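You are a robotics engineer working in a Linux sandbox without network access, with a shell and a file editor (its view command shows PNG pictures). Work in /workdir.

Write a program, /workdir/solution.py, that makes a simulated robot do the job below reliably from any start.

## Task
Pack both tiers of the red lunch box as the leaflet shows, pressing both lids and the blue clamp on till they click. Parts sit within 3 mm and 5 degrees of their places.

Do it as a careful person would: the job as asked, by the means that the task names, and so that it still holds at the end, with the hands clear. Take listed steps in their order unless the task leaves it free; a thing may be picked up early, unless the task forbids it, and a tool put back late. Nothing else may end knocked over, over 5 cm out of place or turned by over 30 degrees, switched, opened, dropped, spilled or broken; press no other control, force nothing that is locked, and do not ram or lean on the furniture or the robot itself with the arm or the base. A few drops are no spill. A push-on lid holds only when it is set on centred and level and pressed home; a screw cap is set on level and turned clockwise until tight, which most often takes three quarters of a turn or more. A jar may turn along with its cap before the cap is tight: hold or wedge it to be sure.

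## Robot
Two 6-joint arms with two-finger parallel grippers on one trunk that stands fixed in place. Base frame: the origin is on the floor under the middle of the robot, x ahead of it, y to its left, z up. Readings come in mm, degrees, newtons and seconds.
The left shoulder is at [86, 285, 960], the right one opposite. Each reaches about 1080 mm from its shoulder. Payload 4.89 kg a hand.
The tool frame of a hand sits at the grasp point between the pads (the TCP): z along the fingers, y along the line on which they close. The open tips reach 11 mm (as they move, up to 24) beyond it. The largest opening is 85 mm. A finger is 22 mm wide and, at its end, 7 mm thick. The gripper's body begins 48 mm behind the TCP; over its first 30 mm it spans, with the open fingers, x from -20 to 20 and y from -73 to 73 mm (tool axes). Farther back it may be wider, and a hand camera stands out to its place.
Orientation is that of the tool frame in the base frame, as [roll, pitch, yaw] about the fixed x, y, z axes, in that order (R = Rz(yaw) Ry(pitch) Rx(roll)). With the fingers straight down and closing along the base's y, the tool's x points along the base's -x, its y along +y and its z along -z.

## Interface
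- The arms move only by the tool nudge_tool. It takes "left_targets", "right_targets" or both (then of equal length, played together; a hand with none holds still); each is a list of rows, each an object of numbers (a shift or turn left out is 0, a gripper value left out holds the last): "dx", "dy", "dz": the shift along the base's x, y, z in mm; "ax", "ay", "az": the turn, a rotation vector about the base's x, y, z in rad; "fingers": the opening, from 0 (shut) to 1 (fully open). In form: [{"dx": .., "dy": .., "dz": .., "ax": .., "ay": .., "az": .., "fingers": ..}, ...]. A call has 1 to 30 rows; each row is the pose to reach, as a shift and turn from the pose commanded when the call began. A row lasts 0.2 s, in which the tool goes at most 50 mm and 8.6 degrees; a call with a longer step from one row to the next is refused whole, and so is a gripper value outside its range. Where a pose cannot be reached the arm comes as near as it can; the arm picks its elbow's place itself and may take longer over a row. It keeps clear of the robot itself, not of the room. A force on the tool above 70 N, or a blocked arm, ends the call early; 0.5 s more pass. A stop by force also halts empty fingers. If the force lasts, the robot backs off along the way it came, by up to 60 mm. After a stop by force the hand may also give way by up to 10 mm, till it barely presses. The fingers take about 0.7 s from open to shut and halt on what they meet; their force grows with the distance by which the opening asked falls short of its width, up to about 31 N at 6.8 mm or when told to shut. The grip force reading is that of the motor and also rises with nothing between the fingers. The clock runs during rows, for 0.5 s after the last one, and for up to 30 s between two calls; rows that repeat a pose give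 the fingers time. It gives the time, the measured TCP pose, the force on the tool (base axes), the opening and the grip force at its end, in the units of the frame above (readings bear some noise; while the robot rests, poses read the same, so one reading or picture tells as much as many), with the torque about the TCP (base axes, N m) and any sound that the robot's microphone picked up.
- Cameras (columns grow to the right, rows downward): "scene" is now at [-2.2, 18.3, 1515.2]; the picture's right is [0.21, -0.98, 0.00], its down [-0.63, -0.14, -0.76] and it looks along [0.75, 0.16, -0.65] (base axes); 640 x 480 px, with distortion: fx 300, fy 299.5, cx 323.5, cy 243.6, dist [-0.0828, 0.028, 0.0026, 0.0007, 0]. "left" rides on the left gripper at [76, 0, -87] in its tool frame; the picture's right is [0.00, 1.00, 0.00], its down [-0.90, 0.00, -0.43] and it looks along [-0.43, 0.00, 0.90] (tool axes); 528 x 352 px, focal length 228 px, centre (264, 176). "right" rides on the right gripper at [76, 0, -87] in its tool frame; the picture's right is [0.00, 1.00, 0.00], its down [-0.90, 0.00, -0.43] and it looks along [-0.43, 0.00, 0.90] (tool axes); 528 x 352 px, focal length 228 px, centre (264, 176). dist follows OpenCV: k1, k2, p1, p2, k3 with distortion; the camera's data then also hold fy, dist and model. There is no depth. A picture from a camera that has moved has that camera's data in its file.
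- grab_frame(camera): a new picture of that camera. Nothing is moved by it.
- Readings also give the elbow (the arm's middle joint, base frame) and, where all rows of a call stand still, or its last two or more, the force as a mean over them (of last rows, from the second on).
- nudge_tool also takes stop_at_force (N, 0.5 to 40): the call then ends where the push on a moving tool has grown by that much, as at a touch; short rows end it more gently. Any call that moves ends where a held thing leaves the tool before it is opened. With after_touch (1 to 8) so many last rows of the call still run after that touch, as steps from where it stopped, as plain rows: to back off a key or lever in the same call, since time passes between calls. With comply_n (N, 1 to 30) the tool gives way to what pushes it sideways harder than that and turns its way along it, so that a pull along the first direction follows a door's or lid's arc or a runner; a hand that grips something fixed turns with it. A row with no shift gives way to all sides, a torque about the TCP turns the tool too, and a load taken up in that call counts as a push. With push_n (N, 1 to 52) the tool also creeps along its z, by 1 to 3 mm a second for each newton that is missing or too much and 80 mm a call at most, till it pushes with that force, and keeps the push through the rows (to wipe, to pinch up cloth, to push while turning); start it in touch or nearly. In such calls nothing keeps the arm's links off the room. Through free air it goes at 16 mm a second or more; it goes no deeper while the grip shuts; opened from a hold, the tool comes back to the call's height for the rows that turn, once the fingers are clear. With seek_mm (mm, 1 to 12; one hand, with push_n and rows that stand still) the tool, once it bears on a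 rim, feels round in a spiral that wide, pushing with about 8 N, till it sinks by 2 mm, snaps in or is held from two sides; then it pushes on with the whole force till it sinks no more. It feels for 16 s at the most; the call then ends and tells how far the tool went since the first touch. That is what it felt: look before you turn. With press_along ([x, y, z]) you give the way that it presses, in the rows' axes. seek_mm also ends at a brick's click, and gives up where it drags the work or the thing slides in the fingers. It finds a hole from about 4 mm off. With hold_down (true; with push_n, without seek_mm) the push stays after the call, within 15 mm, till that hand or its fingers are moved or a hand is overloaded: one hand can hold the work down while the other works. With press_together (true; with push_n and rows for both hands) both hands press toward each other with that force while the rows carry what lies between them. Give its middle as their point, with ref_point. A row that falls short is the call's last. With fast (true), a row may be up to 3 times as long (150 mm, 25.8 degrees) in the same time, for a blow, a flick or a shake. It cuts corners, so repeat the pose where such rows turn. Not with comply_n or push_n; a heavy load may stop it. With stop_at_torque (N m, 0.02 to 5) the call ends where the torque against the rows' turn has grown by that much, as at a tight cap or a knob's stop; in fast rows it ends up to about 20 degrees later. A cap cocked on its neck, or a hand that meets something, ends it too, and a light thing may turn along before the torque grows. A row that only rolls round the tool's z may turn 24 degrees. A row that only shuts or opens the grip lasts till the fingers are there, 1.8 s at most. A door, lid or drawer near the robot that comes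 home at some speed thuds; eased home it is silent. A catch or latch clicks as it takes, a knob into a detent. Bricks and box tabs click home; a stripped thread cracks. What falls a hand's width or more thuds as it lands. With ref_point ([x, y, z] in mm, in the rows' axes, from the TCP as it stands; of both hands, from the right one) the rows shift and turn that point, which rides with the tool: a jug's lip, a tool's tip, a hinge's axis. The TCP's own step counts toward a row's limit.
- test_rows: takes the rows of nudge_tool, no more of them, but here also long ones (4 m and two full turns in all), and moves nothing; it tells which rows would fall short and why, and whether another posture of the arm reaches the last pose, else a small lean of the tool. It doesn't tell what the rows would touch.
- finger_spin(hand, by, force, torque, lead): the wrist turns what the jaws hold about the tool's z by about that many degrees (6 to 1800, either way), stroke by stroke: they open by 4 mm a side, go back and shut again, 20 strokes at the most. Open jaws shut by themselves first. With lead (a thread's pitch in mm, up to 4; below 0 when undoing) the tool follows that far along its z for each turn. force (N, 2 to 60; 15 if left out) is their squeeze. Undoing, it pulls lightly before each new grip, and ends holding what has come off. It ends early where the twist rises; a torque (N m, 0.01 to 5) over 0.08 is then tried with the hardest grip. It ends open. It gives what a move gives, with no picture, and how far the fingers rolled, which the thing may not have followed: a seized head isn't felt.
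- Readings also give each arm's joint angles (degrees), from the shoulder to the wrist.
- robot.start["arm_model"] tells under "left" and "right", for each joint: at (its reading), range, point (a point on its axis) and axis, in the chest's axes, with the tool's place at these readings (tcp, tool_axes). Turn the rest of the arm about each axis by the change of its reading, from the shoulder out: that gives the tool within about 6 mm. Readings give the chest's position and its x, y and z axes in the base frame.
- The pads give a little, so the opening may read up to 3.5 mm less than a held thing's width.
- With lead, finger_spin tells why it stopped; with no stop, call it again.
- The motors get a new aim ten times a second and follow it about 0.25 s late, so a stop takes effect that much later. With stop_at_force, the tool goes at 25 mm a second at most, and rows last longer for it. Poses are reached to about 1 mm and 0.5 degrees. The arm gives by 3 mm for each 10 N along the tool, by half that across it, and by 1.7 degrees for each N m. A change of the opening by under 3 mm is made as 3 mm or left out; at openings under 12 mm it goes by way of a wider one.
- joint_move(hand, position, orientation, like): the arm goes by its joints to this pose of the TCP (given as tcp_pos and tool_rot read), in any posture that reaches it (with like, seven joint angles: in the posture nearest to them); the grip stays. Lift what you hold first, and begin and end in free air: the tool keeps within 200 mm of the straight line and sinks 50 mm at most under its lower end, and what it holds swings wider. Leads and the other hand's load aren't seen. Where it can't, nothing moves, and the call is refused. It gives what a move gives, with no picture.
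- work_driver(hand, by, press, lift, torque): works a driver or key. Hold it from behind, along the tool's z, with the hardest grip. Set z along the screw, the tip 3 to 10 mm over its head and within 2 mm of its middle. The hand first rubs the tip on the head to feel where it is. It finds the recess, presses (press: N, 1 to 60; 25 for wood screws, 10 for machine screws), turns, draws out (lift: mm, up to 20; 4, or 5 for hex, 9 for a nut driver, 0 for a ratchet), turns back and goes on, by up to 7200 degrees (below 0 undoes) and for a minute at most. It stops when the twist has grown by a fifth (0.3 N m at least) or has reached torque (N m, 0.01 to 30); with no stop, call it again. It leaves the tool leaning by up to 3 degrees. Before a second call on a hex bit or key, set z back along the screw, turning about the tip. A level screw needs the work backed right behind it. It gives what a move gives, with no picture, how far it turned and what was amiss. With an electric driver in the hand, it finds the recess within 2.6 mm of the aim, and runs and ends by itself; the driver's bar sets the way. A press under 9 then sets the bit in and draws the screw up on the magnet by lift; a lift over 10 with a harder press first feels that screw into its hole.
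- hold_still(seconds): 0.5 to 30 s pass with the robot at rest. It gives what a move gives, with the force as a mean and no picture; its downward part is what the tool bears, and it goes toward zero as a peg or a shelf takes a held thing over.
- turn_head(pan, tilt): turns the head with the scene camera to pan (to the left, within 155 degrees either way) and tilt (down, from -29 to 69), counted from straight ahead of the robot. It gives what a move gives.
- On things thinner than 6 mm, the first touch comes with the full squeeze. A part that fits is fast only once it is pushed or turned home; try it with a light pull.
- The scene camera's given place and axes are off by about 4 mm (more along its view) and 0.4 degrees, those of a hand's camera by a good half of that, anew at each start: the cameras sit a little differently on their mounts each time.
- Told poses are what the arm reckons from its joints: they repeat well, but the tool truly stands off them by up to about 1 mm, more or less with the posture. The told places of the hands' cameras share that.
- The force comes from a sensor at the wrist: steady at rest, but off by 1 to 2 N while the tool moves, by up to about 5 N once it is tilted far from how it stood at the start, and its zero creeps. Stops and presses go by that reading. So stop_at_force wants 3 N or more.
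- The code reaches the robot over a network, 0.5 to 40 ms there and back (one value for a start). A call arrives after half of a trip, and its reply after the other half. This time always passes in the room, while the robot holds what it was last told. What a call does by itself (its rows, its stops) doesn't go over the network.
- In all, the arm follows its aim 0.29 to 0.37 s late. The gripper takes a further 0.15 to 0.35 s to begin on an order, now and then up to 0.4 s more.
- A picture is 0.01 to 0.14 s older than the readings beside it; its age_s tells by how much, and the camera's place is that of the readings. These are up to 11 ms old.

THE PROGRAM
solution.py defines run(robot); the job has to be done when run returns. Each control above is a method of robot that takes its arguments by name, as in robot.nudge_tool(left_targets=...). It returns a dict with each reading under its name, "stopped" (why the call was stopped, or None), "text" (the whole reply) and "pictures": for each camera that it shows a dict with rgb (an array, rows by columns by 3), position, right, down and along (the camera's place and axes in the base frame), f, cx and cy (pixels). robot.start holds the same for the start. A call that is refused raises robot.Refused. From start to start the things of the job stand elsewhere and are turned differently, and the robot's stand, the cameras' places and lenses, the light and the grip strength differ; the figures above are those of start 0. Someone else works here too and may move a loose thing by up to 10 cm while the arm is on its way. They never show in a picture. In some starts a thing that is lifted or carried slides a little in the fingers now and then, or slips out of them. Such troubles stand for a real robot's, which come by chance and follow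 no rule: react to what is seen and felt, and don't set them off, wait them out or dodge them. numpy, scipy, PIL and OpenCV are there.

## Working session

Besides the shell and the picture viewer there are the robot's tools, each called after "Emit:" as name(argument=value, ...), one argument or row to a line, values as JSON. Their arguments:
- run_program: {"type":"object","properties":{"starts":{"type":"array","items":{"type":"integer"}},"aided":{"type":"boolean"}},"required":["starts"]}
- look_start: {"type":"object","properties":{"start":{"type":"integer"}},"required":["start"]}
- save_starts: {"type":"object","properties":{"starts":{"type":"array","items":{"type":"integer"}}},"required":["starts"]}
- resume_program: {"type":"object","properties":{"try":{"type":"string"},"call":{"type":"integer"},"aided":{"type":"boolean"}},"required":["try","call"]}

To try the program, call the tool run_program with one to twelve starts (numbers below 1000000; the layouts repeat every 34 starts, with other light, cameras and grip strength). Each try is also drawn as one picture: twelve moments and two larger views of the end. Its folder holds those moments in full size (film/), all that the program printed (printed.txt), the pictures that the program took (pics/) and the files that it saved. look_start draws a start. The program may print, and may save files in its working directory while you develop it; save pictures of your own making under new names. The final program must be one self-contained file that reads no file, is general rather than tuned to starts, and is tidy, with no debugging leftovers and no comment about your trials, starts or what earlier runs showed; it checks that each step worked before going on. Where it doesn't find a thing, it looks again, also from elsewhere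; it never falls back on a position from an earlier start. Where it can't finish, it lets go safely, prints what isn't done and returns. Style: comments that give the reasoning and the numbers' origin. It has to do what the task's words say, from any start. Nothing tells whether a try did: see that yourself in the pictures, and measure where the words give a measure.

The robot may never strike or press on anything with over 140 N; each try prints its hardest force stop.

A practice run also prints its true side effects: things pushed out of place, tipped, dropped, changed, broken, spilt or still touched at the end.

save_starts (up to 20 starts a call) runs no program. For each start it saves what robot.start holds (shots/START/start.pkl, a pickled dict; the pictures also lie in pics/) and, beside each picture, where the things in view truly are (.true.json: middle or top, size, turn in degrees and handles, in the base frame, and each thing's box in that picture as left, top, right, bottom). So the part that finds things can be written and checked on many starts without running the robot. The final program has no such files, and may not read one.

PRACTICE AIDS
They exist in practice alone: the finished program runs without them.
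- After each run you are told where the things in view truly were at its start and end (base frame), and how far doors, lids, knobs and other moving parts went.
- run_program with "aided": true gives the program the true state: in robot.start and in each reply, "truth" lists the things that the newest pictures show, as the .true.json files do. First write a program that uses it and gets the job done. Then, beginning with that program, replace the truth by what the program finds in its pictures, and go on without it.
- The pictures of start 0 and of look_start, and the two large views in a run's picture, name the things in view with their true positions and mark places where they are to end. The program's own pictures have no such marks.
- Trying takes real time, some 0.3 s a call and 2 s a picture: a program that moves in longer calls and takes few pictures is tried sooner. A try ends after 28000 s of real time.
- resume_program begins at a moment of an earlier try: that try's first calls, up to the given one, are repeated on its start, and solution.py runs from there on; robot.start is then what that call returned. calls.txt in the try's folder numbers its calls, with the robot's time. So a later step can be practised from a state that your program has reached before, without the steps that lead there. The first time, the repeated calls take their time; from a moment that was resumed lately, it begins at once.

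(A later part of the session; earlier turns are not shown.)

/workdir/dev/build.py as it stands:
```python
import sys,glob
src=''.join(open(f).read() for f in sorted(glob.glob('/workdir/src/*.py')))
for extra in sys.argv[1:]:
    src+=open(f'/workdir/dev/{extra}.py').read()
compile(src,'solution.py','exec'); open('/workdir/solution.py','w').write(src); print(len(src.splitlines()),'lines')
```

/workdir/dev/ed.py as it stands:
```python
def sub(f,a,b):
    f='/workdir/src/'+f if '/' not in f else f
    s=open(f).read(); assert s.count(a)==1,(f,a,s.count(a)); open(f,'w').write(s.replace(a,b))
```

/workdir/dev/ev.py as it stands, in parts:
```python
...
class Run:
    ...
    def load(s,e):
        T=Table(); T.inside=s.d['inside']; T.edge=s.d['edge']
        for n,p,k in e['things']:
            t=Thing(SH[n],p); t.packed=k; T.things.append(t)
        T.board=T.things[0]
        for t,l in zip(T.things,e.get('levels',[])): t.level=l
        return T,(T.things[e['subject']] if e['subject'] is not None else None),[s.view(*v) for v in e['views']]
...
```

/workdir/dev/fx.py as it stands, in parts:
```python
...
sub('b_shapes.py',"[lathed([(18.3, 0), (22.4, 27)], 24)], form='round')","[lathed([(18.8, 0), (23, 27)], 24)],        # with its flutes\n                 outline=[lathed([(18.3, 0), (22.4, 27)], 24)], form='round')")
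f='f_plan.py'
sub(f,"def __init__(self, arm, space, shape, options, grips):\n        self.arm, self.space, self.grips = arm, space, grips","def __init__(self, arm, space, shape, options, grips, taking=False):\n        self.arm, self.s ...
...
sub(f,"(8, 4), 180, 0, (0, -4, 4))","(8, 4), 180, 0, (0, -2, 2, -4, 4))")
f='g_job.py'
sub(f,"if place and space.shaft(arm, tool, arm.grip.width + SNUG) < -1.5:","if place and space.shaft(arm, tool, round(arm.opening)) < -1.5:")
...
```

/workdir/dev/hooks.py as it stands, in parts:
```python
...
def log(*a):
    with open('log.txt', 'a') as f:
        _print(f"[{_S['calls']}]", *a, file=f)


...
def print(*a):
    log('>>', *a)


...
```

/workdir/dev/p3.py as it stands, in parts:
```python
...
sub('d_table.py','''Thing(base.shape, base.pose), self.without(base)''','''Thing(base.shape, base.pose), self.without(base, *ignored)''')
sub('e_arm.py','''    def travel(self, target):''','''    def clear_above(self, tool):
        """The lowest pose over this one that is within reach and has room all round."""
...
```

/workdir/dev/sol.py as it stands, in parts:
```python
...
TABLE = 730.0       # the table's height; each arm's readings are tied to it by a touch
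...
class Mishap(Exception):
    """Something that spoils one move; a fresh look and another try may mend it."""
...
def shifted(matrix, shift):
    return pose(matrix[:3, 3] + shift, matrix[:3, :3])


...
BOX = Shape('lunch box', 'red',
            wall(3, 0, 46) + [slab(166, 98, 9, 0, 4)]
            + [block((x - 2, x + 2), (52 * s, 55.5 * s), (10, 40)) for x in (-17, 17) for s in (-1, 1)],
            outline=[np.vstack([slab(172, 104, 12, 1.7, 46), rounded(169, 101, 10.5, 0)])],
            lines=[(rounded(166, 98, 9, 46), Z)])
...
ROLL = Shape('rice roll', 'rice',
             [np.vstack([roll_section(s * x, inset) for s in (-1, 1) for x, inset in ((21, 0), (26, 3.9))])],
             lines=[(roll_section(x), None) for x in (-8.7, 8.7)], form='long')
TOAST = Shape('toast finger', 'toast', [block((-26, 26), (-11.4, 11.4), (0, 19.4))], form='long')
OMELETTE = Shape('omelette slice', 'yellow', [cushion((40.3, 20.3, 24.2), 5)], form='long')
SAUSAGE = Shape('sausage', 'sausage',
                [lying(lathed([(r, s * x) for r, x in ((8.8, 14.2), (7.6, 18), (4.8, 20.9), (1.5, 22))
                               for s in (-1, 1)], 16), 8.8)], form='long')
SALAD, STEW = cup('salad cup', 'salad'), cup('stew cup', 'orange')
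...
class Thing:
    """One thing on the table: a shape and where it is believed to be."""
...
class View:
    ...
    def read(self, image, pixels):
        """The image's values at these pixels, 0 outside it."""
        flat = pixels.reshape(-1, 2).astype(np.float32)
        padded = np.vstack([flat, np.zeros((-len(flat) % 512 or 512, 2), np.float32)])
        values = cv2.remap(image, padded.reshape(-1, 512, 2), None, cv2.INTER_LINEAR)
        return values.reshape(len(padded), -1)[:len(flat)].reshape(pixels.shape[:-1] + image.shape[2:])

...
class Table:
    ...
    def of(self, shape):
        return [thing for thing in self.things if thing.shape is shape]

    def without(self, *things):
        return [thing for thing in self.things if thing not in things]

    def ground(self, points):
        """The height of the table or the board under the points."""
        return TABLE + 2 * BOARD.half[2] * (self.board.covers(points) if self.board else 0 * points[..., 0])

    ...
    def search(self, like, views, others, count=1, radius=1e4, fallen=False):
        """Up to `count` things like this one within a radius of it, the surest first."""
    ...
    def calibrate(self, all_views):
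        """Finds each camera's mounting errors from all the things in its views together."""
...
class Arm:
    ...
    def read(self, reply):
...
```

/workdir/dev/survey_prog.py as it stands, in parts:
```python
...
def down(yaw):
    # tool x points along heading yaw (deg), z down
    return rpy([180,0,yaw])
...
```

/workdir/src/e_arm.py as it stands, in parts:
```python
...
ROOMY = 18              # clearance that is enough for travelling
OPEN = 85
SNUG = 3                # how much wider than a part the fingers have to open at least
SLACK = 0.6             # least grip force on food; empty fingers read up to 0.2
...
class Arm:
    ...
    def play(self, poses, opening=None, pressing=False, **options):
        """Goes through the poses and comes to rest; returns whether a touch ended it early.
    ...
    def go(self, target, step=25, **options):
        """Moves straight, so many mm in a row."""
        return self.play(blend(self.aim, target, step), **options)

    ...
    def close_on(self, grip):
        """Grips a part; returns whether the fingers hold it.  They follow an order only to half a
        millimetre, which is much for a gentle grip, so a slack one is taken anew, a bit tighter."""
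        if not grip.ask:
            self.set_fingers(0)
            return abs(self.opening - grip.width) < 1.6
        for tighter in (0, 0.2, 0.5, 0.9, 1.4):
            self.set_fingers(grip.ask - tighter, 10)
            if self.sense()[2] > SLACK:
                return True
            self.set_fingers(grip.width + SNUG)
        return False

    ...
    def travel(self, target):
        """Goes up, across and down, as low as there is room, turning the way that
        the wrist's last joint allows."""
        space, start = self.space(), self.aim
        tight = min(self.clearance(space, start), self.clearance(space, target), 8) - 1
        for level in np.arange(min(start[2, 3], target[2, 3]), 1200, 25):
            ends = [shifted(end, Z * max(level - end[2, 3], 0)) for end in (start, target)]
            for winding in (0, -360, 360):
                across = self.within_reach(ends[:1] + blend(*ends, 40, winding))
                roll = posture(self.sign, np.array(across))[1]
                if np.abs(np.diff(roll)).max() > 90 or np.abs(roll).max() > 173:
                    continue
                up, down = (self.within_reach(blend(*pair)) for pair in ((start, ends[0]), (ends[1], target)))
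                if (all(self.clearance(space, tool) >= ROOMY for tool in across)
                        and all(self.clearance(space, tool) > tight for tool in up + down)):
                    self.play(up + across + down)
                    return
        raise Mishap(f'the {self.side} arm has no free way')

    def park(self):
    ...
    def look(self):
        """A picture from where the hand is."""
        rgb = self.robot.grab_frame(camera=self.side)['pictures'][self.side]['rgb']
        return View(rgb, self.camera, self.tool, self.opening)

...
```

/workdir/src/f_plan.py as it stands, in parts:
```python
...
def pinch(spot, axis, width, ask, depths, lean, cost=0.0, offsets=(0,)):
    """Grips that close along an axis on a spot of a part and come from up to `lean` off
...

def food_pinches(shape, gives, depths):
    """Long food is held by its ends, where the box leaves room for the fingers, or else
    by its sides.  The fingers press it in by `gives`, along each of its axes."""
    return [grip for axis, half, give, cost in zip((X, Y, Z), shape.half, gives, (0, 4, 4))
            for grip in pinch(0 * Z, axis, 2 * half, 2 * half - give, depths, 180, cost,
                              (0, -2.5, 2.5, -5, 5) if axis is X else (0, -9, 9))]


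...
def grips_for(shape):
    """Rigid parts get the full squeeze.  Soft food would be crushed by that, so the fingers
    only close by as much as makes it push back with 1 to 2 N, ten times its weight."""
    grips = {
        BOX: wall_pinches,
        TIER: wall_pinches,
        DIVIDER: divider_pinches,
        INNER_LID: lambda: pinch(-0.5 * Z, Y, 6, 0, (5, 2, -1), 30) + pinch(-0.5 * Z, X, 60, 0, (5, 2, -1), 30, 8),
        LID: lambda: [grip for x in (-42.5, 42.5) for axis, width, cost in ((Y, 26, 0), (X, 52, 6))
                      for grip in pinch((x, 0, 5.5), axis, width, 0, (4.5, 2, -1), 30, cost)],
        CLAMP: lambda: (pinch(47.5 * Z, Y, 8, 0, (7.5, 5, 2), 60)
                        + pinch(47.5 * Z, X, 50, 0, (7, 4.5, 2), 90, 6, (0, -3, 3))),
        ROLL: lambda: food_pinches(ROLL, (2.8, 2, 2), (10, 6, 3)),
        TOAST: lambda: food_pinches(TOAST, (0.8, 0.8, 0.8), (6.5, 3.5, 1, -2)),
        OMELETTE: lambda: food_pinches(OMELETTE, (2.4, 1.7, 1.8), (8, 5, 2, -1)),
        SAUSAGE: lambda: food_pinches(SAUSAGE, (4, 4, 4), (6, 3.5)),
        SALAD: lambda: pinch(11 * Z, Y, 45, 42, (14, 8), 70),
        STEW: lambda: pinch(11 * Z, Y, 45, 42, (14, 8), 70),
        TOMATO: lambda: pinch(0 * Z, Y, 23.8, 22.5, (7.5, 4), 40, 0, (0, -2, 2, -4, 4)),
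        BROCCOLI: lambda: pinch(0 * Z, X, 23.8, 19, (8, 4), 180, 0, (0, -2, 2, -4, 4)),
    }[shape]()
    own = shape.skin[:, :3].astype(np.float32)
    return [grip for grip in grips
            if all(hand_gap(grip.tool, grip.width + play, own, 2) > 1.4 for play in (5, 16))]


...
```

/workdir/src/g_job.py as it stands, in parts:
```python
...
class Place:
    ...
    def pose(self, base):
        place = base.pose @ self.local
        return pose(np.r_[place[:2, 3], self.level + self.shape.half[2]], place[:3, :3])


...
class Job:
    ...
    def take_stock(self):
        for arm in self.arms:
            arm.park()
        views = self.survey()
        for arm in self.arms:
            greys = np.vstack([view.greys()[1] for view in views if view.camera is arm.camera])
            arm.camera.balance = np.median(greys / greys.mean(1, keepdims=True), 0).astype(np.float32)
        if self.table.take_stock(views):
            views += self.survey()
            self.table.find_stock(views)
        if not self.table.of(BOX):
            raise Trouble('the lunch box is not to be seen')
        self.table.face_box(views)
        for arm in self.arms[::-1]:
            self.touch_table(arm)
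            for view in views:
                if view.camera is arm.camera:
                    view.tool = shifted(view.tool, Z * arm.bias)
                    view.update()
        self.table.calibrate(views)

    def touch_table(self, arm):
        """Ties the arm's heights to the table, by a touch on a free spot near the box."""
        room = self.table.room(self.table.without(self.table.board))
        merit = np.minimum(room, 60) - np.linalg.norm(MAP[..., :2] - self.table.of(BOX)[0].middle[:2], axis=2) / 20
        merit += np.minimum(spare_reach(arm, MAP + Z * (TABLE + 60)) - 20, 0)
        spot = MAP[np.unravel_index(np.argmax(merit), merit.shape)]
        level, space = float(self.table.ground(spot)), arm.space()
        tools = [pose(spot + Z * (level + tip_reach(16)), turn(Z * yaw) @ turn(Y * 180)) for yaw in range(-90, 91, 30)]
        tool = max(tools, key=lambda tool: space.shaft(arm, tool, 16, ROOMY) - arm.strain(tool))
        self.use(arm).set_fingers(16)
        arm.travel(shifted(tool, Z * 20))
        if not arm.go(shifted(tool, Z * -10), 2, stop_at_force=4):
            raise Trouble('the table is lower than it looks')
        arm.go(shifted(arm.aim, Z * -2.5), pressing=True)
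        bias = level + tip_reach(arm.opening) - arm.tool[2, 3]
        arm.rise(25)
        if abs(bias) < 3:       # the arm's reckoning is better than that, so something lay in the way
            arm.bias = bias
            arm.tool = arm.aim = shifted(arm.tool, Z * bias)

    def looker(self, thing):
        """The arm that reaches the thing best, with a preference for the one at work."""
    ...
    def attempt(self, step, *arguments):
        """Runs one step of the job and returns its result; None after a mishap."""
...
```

```bash
cd /workdir/dev; grep -h "  close" ../runs/02[2-6]*/log.txt | awk '{$1="";print}' | sort | awk '{print $2,$3,$4,$5,$6,$7}' | awk '$1!="w2.9"&&$1!="w3.0"&&$1!="w6.0"&&$1!="w26.0"&&$1!="w8.0"' | awk '{k=$1; a[k]=a[k]" "$4(($5!="")?"+"$5:"")} END{for(k in a) print k": "a[k]}'
```

```text
w22.8:  21.1/0.0+21.1/0.1 21.6/0.1+21.6/0.0 22.1/0.1+22.1/0.1
w52.0:  48.4/0.1+48.4/0.1 47.3/1.6 47.4/2.1 47.6/1.5 49.3/0.5+47.6/1.6 47.7/1.6 47.7/1.6 47.7/1.8 47.7/1.7 48.0/1.3 48.0/1.5 48.0/1.6 48.0/1.7 48.1/1.4 48.4/1.4 48.5/1.4 48.6/1.2 48.7/1.1 48.7/1.1 48.7/1.0 48.8/0.9 48.8/1.1 48.8/1.2 48.9/1.0 49.0/1.1 49.0/1.1 49.0/1.1 49.1/1.3 49.1/1.0 49.2/0.8 49.2/1.1 49.2/0.8 49.2/0.9 49.2/1.0 49.2/0.8 49.2/1.0 49.2/1.1 49.2/0.8 49.2/1.1 49.2/1.2 49.2/1.2 49.2/1.1 49.2/1.1 49.2/1.2 49.2/1.1 49.2/1.3 49.2/1.2 49.2/1.4 49.2/1.2 49.2/1.3 49.2/1.5 49.3/1.1 49.3/1.2 49.3/1.3 49.3/1.3 49.3/1.2 49.6/0.8 49.6/1.1 49.6/1.2 49.6/0.8 49.6/0.9 49.6/1.1 49.6/0.9 49.6/1.3 49.6/1.2 49.7/0.9 49.7/0.9 49.7/1.4 49.8/1.2 50.0/0.9 50.9/4.2 51.1/1.2 51.1/1.4 51.1/1.4 51.1/1.4 51.1/1.2 51.1/1.6 51.2/1.4 51.2/1.4 51.2/1.4 51.2/1.5 51.2/1.6 51.2/1.7 51.2/1.4 51.2/1.8 51.2/2.0 51.3/1.4 51.3/2.0 51.5/0.8 51.5/0.9 51.5/1.1 51.5/1.1 51.5/0.9 51.5/1.1 51.5/1.1 51.5/1.3 51.5/0.8 51.6/0.8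 51.6/0.8 51.6/0.8 51.6/1.0 51.6/0.7 51.6/0.9 51.6/0.9 51.6/0.9 51.6/0.9 51.6/0.8 51.6/1.0 51.6/1.2 51.6/0.8 51.6/1.0 51.6/0.6 51.6/0.8 51.6/0.9 51.6/0.9 51.6/1.2 51.6/1.2 51.6/0.9 51.6/1.3 51.6/1.3 51.6/1.4 51.6/1.5 51.6/1.3 51.7/1.0 51.7/1.1 52.0/0.7 52.0/1.3 
w45.0:  44.4/18.0 44.4/18.6 44.4/18.8 44.5/17.7 44.5/17.6 44.5/17.7 44.5/17.8 44.5/17.6 44.7/16.8 44.8/17.9 44.8/17.6 44.8/17.6 44.8/17.6 44.8/17.9 44.8/17.9 44.8/18.3 44.8/18.6 44.9/17.3 44.9/17.9 44.9/18.1 44.9/18.4 45.1/17.1 45.1/17.5 45.1/17.4 45.1/18.2 45.2/16.3 45.2/18.0 45.2/17.9 45.2/17.8
w50.0:                  
w23.8:  21.5/11.2 21.6/7.0 21.6/7.4 21.6/7.3 21.6/7.2 21.6/7.9 21.6/8.0 21.6/8.5 21.6/8.9 21.6/8.8 21.8/8.1 21.8/8.6 21.8/8.9 22.0/10.8 22.0/11.9 22.0/12.1 22.0/6.5 22.0/7.2 22.0/7.0 22.0/7.3 22.0/7.5 22.0/7.9 22.0/8.7 22.0/9.0 22.4/0.1+22.1/1.6 22.1/10.0 22.1/10.9 22.1/10.4 22.1/6.3 22.1/6.8 22.1/7.8 22.1/8.6 22.1/8.8 22.1/8.8 22.1/9.3 22.1/9.2 22.1/8.8 22.1/9.3 22.1/9.6 22.1/9.4 22.8/0.3+22.3/1.0 22.3/0.8 22.3/6.6 22.4/0.3+22.4/0.8 22.4/0.8 22.4/1.1 22.8/0.2+22.4/1.3 22.4/0.8 22.4/0.8 22.4/1.0 22.4/1.1 22.4/1.2 22.4/1.1 22.7/0.6+22.4/1.4 22.7/0.1+22.4/1.5 22.7/0.4+22.4/1.3 22.4/7.1 22.4/8.1 22.4/9.1 22.4/9.1 22.4/9.3 22.4/9.3 22.7/0.9 22.7/0.9 22.7/1.7 22.8/0.7 22.8/1.3 22.8/1.4 22.8/1.1 22.8/1.4 22.9/0.8 22.9/1.8 23.2/1.1 23.2/2.2 23.3/1.7
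w40.3:  35.6/2.4 35.8/1.5 36.5/1.7 36.5/2.2 36.8/1.4 36.8/1.3 36.8/1.4 36.8/1.7 36.9/1.4 37.1/1.5 37.2/1.2 37.6/1.0 37.6/0.9 37.6/1.1 38.0/0.4+37.6/0.7 37.6/1.1 37.6/1.1 37.6/1.1 37.6/1.2 37.6/1.1 37.6/1.1 37.7/0.9 37.7/0.9 37.7/1.2 37.7/1.1 37.7/1.1 37.8/1.1 37.8/1.1 37.8/1.1 37.8/1.2 37.9/0.8 37.9/0.8 37.9/1.0 38.0/0.8 38.0/1.0 38.0/1.0 38.0/0.9 38.0/0.9 38.0/1.0 38.0/0.9 38.0/0.9 38.0/1.1 38.0/0.9 38.0/1.1 38.0/1.2 38.4/0.6+38.0/1.2 38.0/1.1 38.0/1.2 38.0/1.3 38.0/1.2 38.1/0.9 38.1/0.9 38.1/0.9 38.1/0.7 38.1/1.3 38.1/1.0 38.1/0.9 38.4/0.7 38.4/0.9 38.4/1.1 38.4/0.8 38.4/0.8
w17.6:  17.6/14.1
w44.0:  41.9/9.6 41.9/9.7 41.9/10.0 42.0/9.5 42.2/8.0 42.2/8.5 42.3/9.5 42.4/6.6 42.4/6.8 42.4/7.7 42.4/7.9 42.4/8.0 42.4/8.2 42.4/8.3 42.4/8.3 42.4/8.9 42.4/9.1 42.5/7.1 42.5/6.7 42.5/7.3 42.5/7.7 42.7/6.0
w32.4:  30.4/1.0 30.4/1.2
```

```bash
cd /workdir/dev; python - <<'E'
import glob,re
rows=[]
for d in sorted(glob.glob('/workdir/runs/02[2-6]*')):
    try: L=open(d+'/log.txt').read().splitlines()
    except: continue
    name=None;al=0
    for l in L:
        m=re.search(r'MOVE (.*) (left|right).* w(\d+)',l)
        if m: name=m[1];w=m[3];al=[];c0=l.split(']')[0][1:]
        if 'left the tool' in l: al.append(re.search(r'row (\d+)',l)[1])
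        if '  close' in l and name in('toast finger','rice roll','omelette slice'):
            if al or name=='toast finger' : rows.append((name[:4],d[-11:],c0,w,al,l.split('close')[1][6:60]))
for r in sorted(rows):
    if r[0]!='toas' or r[4] or 'False' in r[5] or '/4.' in r[5] or r[3]!='52': print(*r)
print(sum(r[0]=='toas' for r in rows))
E
cat ../runs/027_start69/printed.txt | cut -c1-300 | head -20
```

```text
omel 022_start39 868 40 ['7']  True 37.8/0.7 37.8/1.1
omel 024_start36 627 40 ['7']  True 38.0/1.1 38.0/0.9
omel 024_start36 661 40 ['7']  True 37.6/0.6 37.6/1.0
omel 024_start36 830 40 ['7']  True 38.4/0.9 38.4/0.8
omel 024_start43 762 40 ['6']  True 38.4/0.4 38.4/0.7
omel 024_start43 856 40 ['7']  True 38.0/0.4 38.0/0.8
omel 024_start43 888 40 ['6']  True 38.0/1.2 38.4/0.6 38.0/1.2
omel 026_start76 482 40 ['7']  True 38.0/0.9 38.0/0.9
rice 022_start36 121 52 ['7']  True 49.6/1.0 49.6/0.9
rice 022_start36 94 52 ['6']  True 49.2/0.9 49.2/1.0
rice 022_start41 162 52 ['6']  True 49.6/0.6 49.6/0.8
rice 022_start41 413 52 ['6']  True 49.2/0.2 49.2/0.8
rice 024_start36 125 52 ['7']  True 49.6/1.4 49.6/0.9
rice 024_start36 162 52 ['7']  True 50.0/0.8 50.0/0.9
rice 024_start43 144 52 ['7']  True 49.0/1.1 49.0/1.1
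rice 026_start68 194 52 ['7']  True 49.7/1.6 49.7/1.4
rice 026_start68 229 52 ['6']  True 49.1/1.4 49.1/1.0
rice 026_start68 270 52 ['4']  True 49.1/0.9 49.1/1.3
rice 026_start72 157 52 ['6']  True 48.7/1.4 48.7/1.0
rice 026_start72 340 52 ['6', '21']  True 47.6/1.5 49.3/0.5 47.6/1.6
rice 026_start73 166 52 ['6']  True 49.2/1.3 49.2/1.1
rice 026_start73 96 52 ['7']  True 49.2/1.9 49.2/1.3
rice 026_start74 118 52 ['6']  True 49.2/0.9 49.2/0.9
rice 026_start76 128 52 ['7']  True 49.2/1.3 49.2/1.2
rice 026_start76 92 52 ['5']  True 49.2/1.3 49.2/1.1
rice 026_start84 173 52 ['7']  True 49.2/1.2 49.2/1.2
toas 022_start39 319 52 []  True 50.9/3.9 50.9/4.2
toas 026_start69 258 23 ['8']  False 25.3/0.0 21.1/0.0 21.1/0.1 21.1/0.1 21.1/0.1 20
toas 026_start69 305 23 []  False 25.6/0.0 21.6/0.1 21.6/0.0 20.8/0.1 20.8/0.1 20
toas 026_start69 350 23 []  True 20.0/0.3 22.1/0.1 22.1/0.1 20.8/0.1 20.8/0.0 20.
60
38.7 0.2 [639.7, -353.9, 756.3]
ask 22.0 n1 -> 19.2 / 26.9 t 542.6 None
ask 22.0 n1 -> 24.3 / 0.1 t 543.5 stopped in row 1 (right hand): the held thing left the tool; the commanded pose is now the measured one
ask 22.0 n1 -> 21.1 / 0.0 t 544.4 None
ask 22.0 n1 -> 21.1 / 0.1 t 545.3 None
ask 22.0 n1 -> 21.1 / 0.1 t 546.2 None
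ask 22.0 n1 -> 21.1 / 0.1 t 547.1 None
ask 22.0 n1 -> 21.1 / 0.1 t 548.0 None
ask 22.0 n1 -> 21.1 / 0.1 t 548.9 None
time_s: 548.9
left_tcp_pos: [450.4, 560.0, 1049.6]
left_tool_rot: [-180.0, -0.2, -179.9]
left_contact_force: [0.2, -0.4, 0.1]
left_mean force: [0.34, -0.42, 0.18]
left_ft_torque: [0.05, 0.03, -0.02]
left_width: 84.5
left_grasp_force: 0.0
left_joint angles: [-38.5, -12.2, 0.0, 114.5, 102.1, 90.2, -38.4]
left_elbow: [-5.9, 358.8, 1375.0]
right_tcp_pos: [639.9, -353.9, 756.4]
```

```bash
cd /workdir/dev; cat > exp11.py <<'E'


def run(robot):
    import time
    out = []
    def nd(rows):
        return robot.nudge_tool(right_targets=rows)
    def F(w): return (w - 0.4) / 85
    def poll(n=12):
        s = []
        for _ in range(n):
            r = robot.test_rows(right_targets=[dict(dz=1)])
            if 'right_width' not in r:
                r = robot.hold_still(seconds=0.5)
            s.append(f"{r['time_s']:.1f}:{r['right_width']}/{r['right_grasp_force']}")
            time.sleep(0.1)
        return ' '.join(s)
    def show(tag, r):
        out.append(f"{tag} {r['time_s']:.1f} {r['right_width']}/{r['right_grasp_force']} {(r['stopped'] or '')[:30]} | " + poll(6))
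    nd([dict(dz=20), dict(dz=40)])
    for k in range(3):
        show('air', nd([dict(fingers=F(22))])); nd([dict(fingers=F(38.8))] * 4)
    nd([dict(dz=-20), dict(dz=-40)])
    for w in (23.4, 23.0, 22.7, 22.4, 22.2):
        for start in (27, 30, 38.8):
            nd([dict(fingers=F(start + 5))] * 4); a = nd([dict(fingers=F(start))] * 4)['right_width']
            show(f'{a}->{w}', nd([dict(fingers=F(w))]))
    open('out.txt', 'w').write('\n'.join(out))
E
python build.py hooks exp11
```

```text
2342 lines
```

Emit:
resume_program(
  try="026_start69",
  call=264,
)

```text
start 69: the program ran to its end; ended at 751 s after 269 calls; force stops 0; side effects: bx toast is still touched; picture: runs/029_start69/film.png
truly, at the start (base frame, mm): lunch box middle [776.0, 144.0, 753.0], turned -94.0 degrees; box divider middle [657.0, 274.0, 747.0], turned 19.0 degrees; side dish tier middle [801.0, 335.0, 753.0], turned -4.0 degrees; rice roll middle [653.0, 72.0, 745.0], turned -70.0 degrees; rice roll middle [843.0, -230.0, 757.0], turned -137.0 degrees; rice roll middle [680.0, -23.0, 757.0], turned -58.0 degrees; sesame toast finger middle [640.0, -354.0, 740.0], turned 114.0 degrees; sesame toast finger middle [719.0, -363.0, 740.0], turned -26.0 degrees; salad cup middle [719.0, -150.0, 755.0], turned -2.0 degrees; stew cup middle [812.0, 2.0, 755.0], turned -17.0 degrees; omelette slice middle [689.0, -238.0, 754.0], turned -42.0 degrees; omelette slice middle [968.0, 200.0, 742.0], turned 3.0 degrees; small sausage middle [919.0, 108.0, 739.0], turned 143.0 degrees; small sausage middle [831.0, -348.0, 739.0], turned 135.0 degrees; cherry tomato middle [868.0, 42.0, 741.0], turned 83.0 degrees; cherry tomato middle [680.0, -354.0, 741.0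], turned 180.0 degrees
truly, at the end (base frame, mm): lunch box middle [776.0, 144.0, 753.0], turned -94.0 degrees; box divider middle [774.0, 118.0, 751.0], turned -94.0 degrees; side dish tier middle [801.0, 335.0, 753.0], turned -4.0 degrees; rice roll middle [778.0, 174.0, 749.0], turned -93.0 degrees; rice roll middle [780.0, 208.0, 749.0], turned -93.0 degrees; rice roll middle [775.0, 138.0, 749.0], turned -90.0 degrees; sesame toast finger middle [640.0, -354.0, 740.0], turned 114.0 degrees; sesame toast finger middle [773.0, 101.0, 744.0], turned 86.0 degrees; salad cup middle [719.0, -150.0, 755.0], turned -2.0 degrees; stew cup middle [812.0, 2.0, 755.0], turned -17.0 degrees; omelette slice middle [689.0, -238.0, 754.0], turned -42.0 degrees; omelette slice middle [968.0, 200.0, 742.0], turned 3.0 degrees; small sausage middle [919.0, 108.0, 739.0], turned 143.0 degrees; small sausage middle [831.0, -348.0, 739.0], turned 135.0 degrees; cherry tomato middle [868.0, 42.0, 741.0], turned 83.0 degrees; cherry tomato middle [680.0, -354.0, 741.0], turned 180.0 degrees
```

```bash
cd /workdir/runs; cat $(ls -d */ | tail -1)out.txt
```

```text
air 543.9 22.1/0.1  | 545.0:22.1/0.0 546.1:22.1/0.1 547.2:22.1/0.1 548.4:22.1/0.1 549.5:22.1/0.1 550.7:22.1/0.1
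air 554.0 22.1/0.1  | 555.0:22.1/0.1 556.1:22.1/0.0 557.3:22.1/0.0 558.4:22.1/0.0 559.5:22.1/0.0 560.7:22.1/0.1
air 564.0 22.1/0.1  | 565.0:22.1/0.0 566.1:22.1/0.1 567.3:22.1/0.1 568.4:22.1/0.1 569.6:22.1/0.2 570.7:22.1/0.0
26.9->23.4 579.1 22.7/0.0  | 580.2:22.7/0.1 581.3:22.7/0.0 582.5:22.7/0.1 583.6:22.7/0.0 584.7:22.7/0.2 585.9:22.7/0.0
30.1->23.4 590.8 23.2/0.5  | 591.9:23.2/0.2 593.0:23.2/0.1 594.2:23.2/0.2 595.3:23.2/0.2 596.4:23.2/0.1 597.6:23.2/0.0
38.1->23.4 602.8 23.2/0.0  | 603.8:23.2/0.1 604.9:23.2/0.1 606.1:23.2/0.1 607.2:23.2/0.1 608.4:23.2/0.0 609.5:23.2/0.2
27.2->23.0 614.5 23.2/0.1  | 615.5:23.2/0.0 616.6:23.2/0.1 617.8:23.2/0.0 618.9:23.2/0.1 620.1:23.2/0.1 621.2:23.2/0.1
30.1->23.0 626.4 23.2/0.1  | 627.4:23.2/0.2 628.5:23.2/0.2 629.7:23.2/0.1 630.8:23.2/0.0 632.0:23.2/0.1 633.1:23.2/0.0
38.1->23.0 638.5 23.2/0.1  | 639.5:23.2/0.0 640.7:23.2/0.0 641.8:23.2/0.1 642.9:23.2/0.0 644.1:23.2/0.1 645.2:23.2/0.1
27.2->22.7 650.4 22.7/1.8  | 651.4:22.7/1.5 652.6:22.7/1.8 653.7:22.7/1.2 654.9:22.7/1.7 656.0:22.7/1.0 657.1:22.7/2.1
29.6->22.7 662.3 22.7/0.5  | 663.3:22.7/0.6 664.5:22.7/0.9 665.6:22.7/0.9 666.8:22.7/0.2 667.9:22.7/1.0 669.0:22.7/0.9
38.7->22.7 674.0 22.7/0.9  | 675.0:22.7/0.0 676.2:22.7/0.7 677.3:22.7/1.6 678.5:22.7/0.8 679.6:22.7/0.8 680.8:22.7/0.5
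26.9->22.4 685.9 22.7/1.7  | 687.0:22.7/1.9 688.1:22.7/1.8 689.2:22.7/1.7 690.4:22.7/2.2 691.5:22.7/1.8 692.7:22.7/2.0
29.6->22.4 697.6 22.7/1.5  | 698.7:22.7/1.0 699.8:22.7/0.9 701.0:22.7/0.6 702.1:22.7/1.3 703.2:22.7/1.0 704.4:22.7/1.0
38.7->22.4 709.3 22.4/1.6  | 710.4:22.4/2.0 711.5:22.4/2.3 712.7:22.4/1.9 713.8:22.4/1.8 714.9:22.4/2.6 716.1:22.4/1.9
26.4->22.2 720.9 22.4/3.3  | 721.9:22.4/2.6 723.0:22.4/3.8 724.2:22.4/2.9 725.3:22.4/3.1 726.5:22.4/3.4 727.6:22.4/3.5
29.1->22.2 732.6 22.7/1.5  | 733.6:22.7/1.2 734.7:22.7/1.4 735.9:22.7/1.5 737.0:22.7/1.2 738.2:22.7/1.8 739.3:22.7/1.2
38.4->22.2 744.7 22.4/2.5  | 745.7:22.4/2.4 746.9:22.4/2.8 748.0:22.4/2.9 749.1:22.4/3.1 750.3:22.4/2.5 751.4:22.4/2.2
```

```bash
cd /workdir/dev; cat > exp10.py <<'E'


def run(robot):
    def order(w, n=1):
        return robot.nudge_tool(right_targets=[dict(fingers=(w - 0.4) / 85)] * n)['right_width']
    out = []
    for B in (22.5, 51.3):
        for n in (1, 11):
            for d in (3, 3.3, 3.7, 4, 4.5, 5, 6, 7, 8, 10, 13, 16):
                s = []
                for k in range(6):
                    a = order(B + d, 4); b = order(B, n)
                    s.append(f'{a - B - d:+.1f}/{b - B:+.1f}')
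                out.append(f'{B} n{n} +{d}: ' + ' '.join(s))
    open('out.txt', 'w').write('\n'.join(out))
E
python build.py hooks exp10
```

```text
2329 lines
```

Emit:
resume_program(
  try="026_start69",
  call=2,
)

```text
start 69: the program ran to its end; ended at 1157 s after 576 calls; force stops 0; side effects: none; picture: runs/030_start69/film.png
truly, at the start (base frame, mm): lunch box middle [776.0, 144.0, 753.0], turned -94.0 degrees; box divider middle [657.0, 274.0, 747.0], turned 19.0 degrees; side dish tier middle [801.0, 335.0, 753.0], turned -4.0 degrees; rice roll middle [653.0, 72.0, 745.0], turned -70.0 degrees; rice roll middle [843.0, -230.0, 757.0], turned -137.0 degrees; rice roll middle [680.0, -23.0, 757.0], turned -58.0 degrees; sesame toast finger middle [640.0, -354.0, 740.0], turned 114.0 degrees; sesame toast finger middle [719.0, -363.0, 740.0], turned -26.0 degrees; salad cup middle [719.0, -150.0, 755.0], turned -2.0 degrees; stew cup middle [812.0, 2.0, 755.0], turned -17.0 degrees; omelette slice middle [689.0, -238.0, 754.0], turned -42.0 degrees; omelette slice middle [968.0, 200.0, 742.0], turned 3.0 degrees; small sausage middle [919.0, 108.0, 739.0], turned 143.0 degrees; small sausage middle [831.0, -348.0, 739.0], turned 135.0 degrees; cherry tomato middle [868.0, 42.0, 741.0], turned 83.0 degrees; cherry tomato middle [680.0, -354.0, 741.0], turned 180.0 degrees
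truly, at the end (base frame, mm): lunch box middle [776.0, 144.0, 753.0], turned -94.0 degrees; box divider middle [657.0, 274.0, 747.0], turned 19.0 degrees; side dish tier middle [801.0, 335.0, 753.0], turned -4.0 degrees; rice roll middle [653.0, 72.0, 745.0], turned -70.0 degrees; rice roll middle [843.0, -230.0, 757.0], turned -137.0 degrees; rice roll middle [680.0, -23.0, 757.0], turned -58.0 degrees; sesame toast finger middle [640.0, -354.0, 740.0], turned 114.0 degrees; sesame toast finger middle [719.0, -363.0, 740.0], turned -26.0 degrees; salad cup middle [719.0, -150.0, 755.0], turned -2.0 degrees; stew cup middle [812.0, 2.0, 755.0], turned -17.0 degrees; omelette slice middle [689.0, -238.0, 754.0], turned -42.0 degrees; omelette slice middle [968.0, 200.0, 742.0], turned 3.0 degrees; small sausage middle [919.0, 108.0, 739.0], turned 143.0 degrees; small sausage middle [831.0, -348.0, 739.0], turned 135.0 degrees; cherry tomato middle [868.0, 42.0, 741.0], turned 83.0 degrees; cherry tomato middle [680.0, -354.0, 741.0], turned 180.0 degrees
```

```bash
cd /workdir/runs; cat $(ls -d */ | tail -1)out.txt
```

```text
22.5 n1 +3: +0.1/-0.1 +0.1/-0.1 +0.1/-0.1 +0.1/-0.1 +0.1/-0.1 +0.1/-0.1
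22.5 n1 +3.3: -0.2/-0.1 -0.2/-0.1 -0.2/-0.1 -0.2/-0.1 -0.2/-0.1 -0.2/-0.1
22.5 n1 +3.7: -0.6/-0.1 -0.6/-0.1 -0.6/-0.1 -0.6/-0.1 -0.6/-0.1 -0.6/-0.1
22.5 n1 +4: -0.1/-0.1 -0.1/-0.1 -0.1/-0.1 -0.1/-0.1 -0.1/-0.1 -0.1/-0.1
22.5 n1 +4.5: -0.6/-0.1 -0.6/-0.1 -0.6/-0.1 -0.6/-0.1 -0.6/-0.1 -0.6/-0.1
22.5 n1 +5: +0.0/-0.1 +0.0/-0.1 +0.0/-0.1 +0.0/-0.1 +0.0/-0.1 +0.0/-0.1
22.5 n1 +6: +0.0/-0.1 +0.0/-0.1 +0.0/-0.1 +0.0/-0.1 +0.0/-0.1 +0.0/-0.1
22.5 n1 +7: +0.1/-0.1 +0.1/-0.1 +0.1/-0.1 +0.1/-0.1 +0.1/-0.1 +0.1/-0.1
22.5 n1 +8: -0.1/-0.1 -0.1/-0.1 -0.1/-0.1 -0.1/-0.1 -0.1/-0.1 -0.1/-0.1
22.5 n1 +10: -0.2/-0.1 -0.2/-0.1 -0.2/-0.1 -0.2/-0.1 -0.2/-0.1 -0.2/-0.1
22.5 n1 +13: +0.0/-0.1 +0.0/-0.1 +0.0/-0.1 +0.0/-0.1 +0.0/-0.1 +0.0/-0.1
22.5 n1 +16: -0.1/-0.1 -0.1/-0.1 -0.1/-0.1 -0.1/-0.1 -0.1/-0.1 -0.1/-0.1
22.5 n11 +3: +0.1/-0.1 +0.1/-0.1 +0.1/-0.1 +0.1/-0.1 +0.1/-0.1 +0.1/-0.1
22.5 n11 +3.3: -0.2/-0.1 -0.2/-0.1 -0.2/-0.1 -0.2/-0.1 -0.2/-0.1 -0.2/-0.1
22.5 n11 +3.7: -0.6/-0.1 -0.6/-0.1 -0.6/-0.1 -0.6/-0.1 -0.6/-0.1 -0.6/-0.1
22.5 n11 +4: -0.1/-0.1 -0.1/-0.1 -0.1/-0.1 -0.1/-0.1 -0.1/-0.1 -0.1/-0.1
22.5 n11 +4.5: -0.6/-0.1 -0.6/-0.1 -0.6/-0.1 -0.6/-0.1 -0.6/-0.1 -0.6/-0.1
22.5 n11 +5: +0.0/-0.1 +0.0/-0.1 +0.0/-0.1 +0.0/-0.1 +0.0/-0.1 +0.0/-0.1
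22.5 n11 +6: +0.0/-0.1 +0.0/-0.1 +0.0/-0.1 +0.0/-0.1 +0.0/-0.1 +0.0/-0.1
22.5 n11 +7: +0.1/-0.1 +0.1/-0.1 +0.1/-0.1 +0.1/-0.1 +0.1/-0.1 +0.1/-0.1
22.5 n11 +8: -0.1/-0.1 -0.1/-0.1 -0.1/-0.1 -0.1/-0.1 -0.1/-0.1 -0.1/-0.1
22.5 n11 +10: -0.2/-0.1 -0.2/-0.1 -0.2/-0.1 -0.2/-0.1 -0.2/-0.1 -0.2/-0.1
22.5 n11 +13: +0.0/-0.1 +0.0/-0.1 +0.0/-0.1 +0.0/-0.1 +0.0/-0.1 +0.0/-0.1
22.5 n11 +16: -0.1/-0.1 -0.1/-0.1 -0.1/-0.1 -0.1/-0.1 -0.1/-0.1 -0.1/-0.1
51.3 n1 +3: +0.1/+0.2 +0.1/+0.2 +0.1/+0.2 +0.1/+0.2 +0.1/+0.2 +0.1/+0.2
51.3 n1 +3.3: -0.2/+0.2 -0.2/+0.2 -0.2/+0.2 -0.2/+0.2 -0.2/+0.2 -0.2/+0.2
51.3 n1 +3.7: -0.6/+0.2 -0.6/+0.2 -0.6/+0.2 -0.6/+0.2 -0.6/+0.2 -0.6/+0.2
51.3 n1 +4: +0.4/+0.2 +0.4/+0.2 +0.4/+0.2 +0.4/+0.2 +0.4/+0.2 +0.4/+0.2
51.3 n1 +4.5: -0.1/+0.2 -0.1/+0.2 -0.1/+0.2 -0.1/+0.2 -0.1/+0.2 -0.1/+0.2
51.3 n1 +5: +0.0/+0.2 +0.0/+0.2 +0.0/+0.2 +0.0/+0.2 +0.0/+0.2 +0.0/+0.2
51.3 n1 +6: +0.3/+0.2 +0.3/+0.2 +0.3/+0.2 +0.3/+0.2 +0.3/+0.2 +0.3/+0.2
51.3 n1 +7: +0.1/+0.2 +0.1/+0.2 +0.1/+0.2 +0.1/+0.2 +0.1/+0.2 +0.1/+0.2
51.3 n1 +8: +0.2/+0.2 +0.2/+0.2 +0.2/+0.2 +0.2/+0.2 +0.2/+0.2 +0.2/-0.1
51.3 n1 +10: +0.3/-0.1 +0.3/+0.2 +0.3/+0.2 +0.3/+0.2 +0.3/+0.2 +0.3/+0.2
51.3 n1 +13: +0.0/+0.2 +0.0/-0.1 +0.0/-0.1 +0.0/-0.1 +0.0/-0.1 +0.0/-0.1
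51.3 n1 +16: -0.1/-0.1 -0.1/-0.1 -0.1/-0.1 -0.1/-0.1 -0.1/-0.1 -0.1/-0.1
51.3 n11 +3: +0.1/-0.1 +0.1/-0.1 +0.1/-0.1 +0.1/-0.1 +0.1/-0.1 +0.1/-0.1
51.3 n11 +3.3: -0.2/-0.1 -0.2/-0.1 -0.2/-0.1 -0.2/-0.1 -0.2/-0.1 -0.2/-0.1
51.3 n11 +3.7: -0.6/-0.1 -0.6/-0.1 -0.6/-0.1 -0.6/-0.1 -0.6/-0.1 -0.6/-0.1
51.3 n11 +4: -0.1/-0.1 -0.1/-0.1 -0.1/-0.1 -0.1/-0.1 -0.1/-0.1 -0.1/-0.1
51.3 n11 +4.5: -0.6/-0.1 -0.6/-0.1 -0.6/-0.1 -0.6/-0.1 -0.6/-0.1 -0.6/-0.1
51.3 n11 +5: +0.0/-0.1 +0.0/-0.1 +0.0/-0.1 +0.0/-0.1 +0.0/-0.1 +0.0/-0.1
51.3 n11 +6: +0.0/-0.1 +0.0/-0.1 +0.0/-0.1 +0.0/-0.1 +0.0/-0.1 +0.0/-0.1
51.3 n11 +7: +0.1/-0.1 +0.1/-0.1 +0.1/-0.1 +0.1/-0.1 +0.1/-0.1 +0.1/-0.1
51.3 n11 +8: -0.1/-0.1 -0.1/-0.1 -0.1/-0.1 -0.1/-0.1 -0.1/-0.1 -0.1/-0.1
51.3 n11 +10: -0.2/-0.1 -0.2/-0.1 -0.2/-0.1 -0.2/-0.1 -0.2/-0.1 -0.2/-0.1
51.3 n11 +13: +0.0/-0.1 +0.0/-0.1 +0.0/-0.1 +0.0/-0.1 +0.0/-0.1 +0.0/-0.1
51.3 n11 +16: -0.1/-0.1 -0.1/-0.1 -0.1/-0.1 -0.1/-0.1 -0.1/-0.1 -0.1/-0.1
```

```bash
cd /workdir/dev; cat > /tmp/p.py <<'E'
from ed import sub
sub('f_plan.py','''def food_pinches(shape, gives, depths):
    """Long food is held by its ends, where the box leaves room for the fingers, or else
    by its sides.  The fingers press it in by `gives`, along each of its axes."""
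    return [grip for axis, half, give, cost in zip((X, Y, Z), shape.half, gives, (0, 4, 4))
            for grip in pinch(0 * Z, axis, 2 * half, 2 * half - give, depths, 180, cost,
                              (0, -2.5, 2.5, -5, 5) if axis is X else (0, -9, 9))]
''','''def food_pinches(shape, asks, depths):
    """Long food is held by its ends, where the box leaves room for the fingers, or else by
    its sides.  `asks` are the openings for its three axes; the fingers start at least 4 mm
    farther out, since they do not make small steps as asked."""
    return [grip for axis, half, ask, cost in zip((X, Y, Z), shape.half, asks, (0, 4, 4))
            for grip in pinch(0 * Z, axis, max(2 * half, ask + 4.2 - SNUG), ask, depths, 180, cost,
                              (0, -2.5, 2.5, -5, 5) if axis is X else (0, -9, 9))]
''')
sub('f_plan.py','''    only close by as much as makes it push back with 1 to 2 N, ten times its weight."""''','''    only close by as much as makes it push back with 1 to 2 N, ten times its weight.  Toast is
    stiff: half a millimetre does that, and a whole one would bring on 20 N and dent it."""''')
sub('f_plan.py','food_pinches(ROLL, (2.8, 2, 2)','food_pinches(ROLL, (49.2, 30.4, 28.8)')
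sub('f_plan.py','food_pinches(TOAST, (0.8, 0.8, 0.8)','food_pinches(TOAST, (51.5, 22.7, 19.8)')
sub('f_plan.py','food_pinches(OMELETTE, (2.4, 1.7, 1.8)','food_pinches(OMELETTE, (37.9, 18.6, 22.4)')
sub('f_plan.py','food_pinches(SAUSAGE, (4, 4, 4)','food_pinches(SAUSAGE, (40, 13.6, 13.6)')
sub('e_arm.py','''            return abs(self.opening - grip.width) < 1.6
        for tighter in (0, 0.2, 0.5, 0.9, 1.4):''','''            # The pads give by up to 3.5 mm.
            return max(grip.width - 3.5, grip.width / 2) < self.opening < grip.width + 1.6
        for tighter in (0, 0.2, 0.4, 0.7, 1, 1.4):''')
sub('e_arm.py','''                    self.play(up + across + down)
                    return
        raise Mishap(f'the {self.side} arm has no free way')
''','''                    high = [tool for tool in down if tool[2, 3] > WARY]
                    self.play(up + across + high)
                    return self.creep(down[len(high):])
        raise Mishap(f'the {self.side} arm has no free way')

    def creep(self, poses):
        """Goes slowly down to where someone may have put something since the last look."""
        start = self.aim
        if poses and start[2, 3] - poses[-1][2, 3] > 2 and self.play(poses, stop_at_force=10):
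            self.go(start)
            raise Mishap(f'the {self.side} hand met something that has been moved')
''')
sub('e_arm.py','''OPEN = 85
''','''WARY = TABLE + 140      # below this height the hand comes down slowly: the tallest part is 115 high
OPEN = 85
''')
E
PYTHONPATH=. python /tmp/p.py; python lg.py 026_start75 0 100 | head -30; grep -n "force" ../runs/026_start75/printed.txt | head
```

```text
== 026_start75
[0] cwd /workdir/runs/026_start75
[45] ! None stopped in row 14 (right hand): the force on the tool passed its limit at 70 N (the readings are from after the stop); the commanded pose is now the measured one
[45] >> Stopping: the right arm was stopped in row 14 (right hand): the force on the tool passed its limit at 70 N (the readings are from after the stop); the commanded pose i
[47] END 107.6 pics 20 real 102 cpu 23
1:[45] >> Stopping: the right arm was stopped in row 14 (right hand): the force on the tool passed its limit at 70 N (the readings are from after the stop); the commanded pose is now the measured one. N
```

```bash
cd /workdir/dev; cat > /tmp/p.py <<'E'
from ed import sub
sub('e_arm.py','''        for level in np.arange(min(start[2, 3], target[2, 3]), 1200, 25):''','''        for level in np.arange(min(start[2, 3], max(target[2, 3], WARY)), 1200, 25):''')
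sub('e_arm.py','''                    high = [tool for tool in down if tool[2, 3] > WARY]
                    self.play(up + across + high)
                    return self.creep(down[len(high):])
''','''                    high = [tool for tool in down if tool[2, 3] > min(WARY, ends[1][2, 3] - 3)]
                    self.play(up + across + high)
                    self.creep(down[len(high):])
                    return
''')
sub('e_arm.py','''        if poses and start[2, 3] - poses[-1][2, 3] > 2 and self.play(poses, stop_at_force=10):''','''        if poses and self.play(poses, stop_at_force=10):''')
sub('g_job.py','''        for arm in self.arms[::-1]:
            self.touch_table(arm)
            for view in views:''','''        for arm in self.arms[::-1]:
            tried = []
            while len(tried) < 3 and not self.attempt(self.touch_table, arm, tried):
                self.attempt(self.inspect, self.table.of(BOX)[0])
            for view in views:''')
sub('g_job.py','''        self.table.calibrate(views)

    def touch_table(self, arm):
        """Ties the arm's heights to the table, by a touch on a free spot near the box."""
        room = self.table.room(self.table.without(self.table.board))
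''','''        self.table.calibrate(views)
        self.strayed = self.table.of(BOX)[0]

    def touch_table(self, arm, tried):
        """Ties the arm's heights to the table, by a touch on a free spot near the box
        that was not tried before; returns whether it could."""
        room = self.table.room(self.table.without(self.table.board) + tried)
''')
sub('g_job.py','''        level, space = float(self.table.ground(spot)), arm.space()
''','''        tried.append(Thing(STEW, pose(spot)))
        level, space = float(self.table.ground(spot)), arm.space()
''')
sub('g_job.py','''            arm.tool = arm.aim = shifted(arm.tool, Z * bias)
''','''            arm.tool = arm.aim = shifted(arm.tool, Z * bias)
        return abs(bias) < 3
''')
E
PYTHONPATH=. python /tmp/p.py; python - <<'E'
import sys; sys.path.insert(0,'/workdir/dev')
import pickle,glob,numpy as np
for d in sorted(glob.glob('/workdir/runs/02[0-6]*/events.pkl')):
    ev=pickle.load(open(d,'rb'))['events']
    for name in ('lunch box','side dish tier'):
        tr=[(e['call'],t['centre'],t['yaw']) for e in ev for t in e['truth'] if t['name']==name]
        for a,b in zip(tr,tr[1:]):
            if np.linalg.norm(np.subtract(a[1],b[1]))>15 and abs(a[1][2]-b[1][2])<2 and b[1][2]<760: print(d[14:25],name,a,b)
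E
```

```text
(no output)
```

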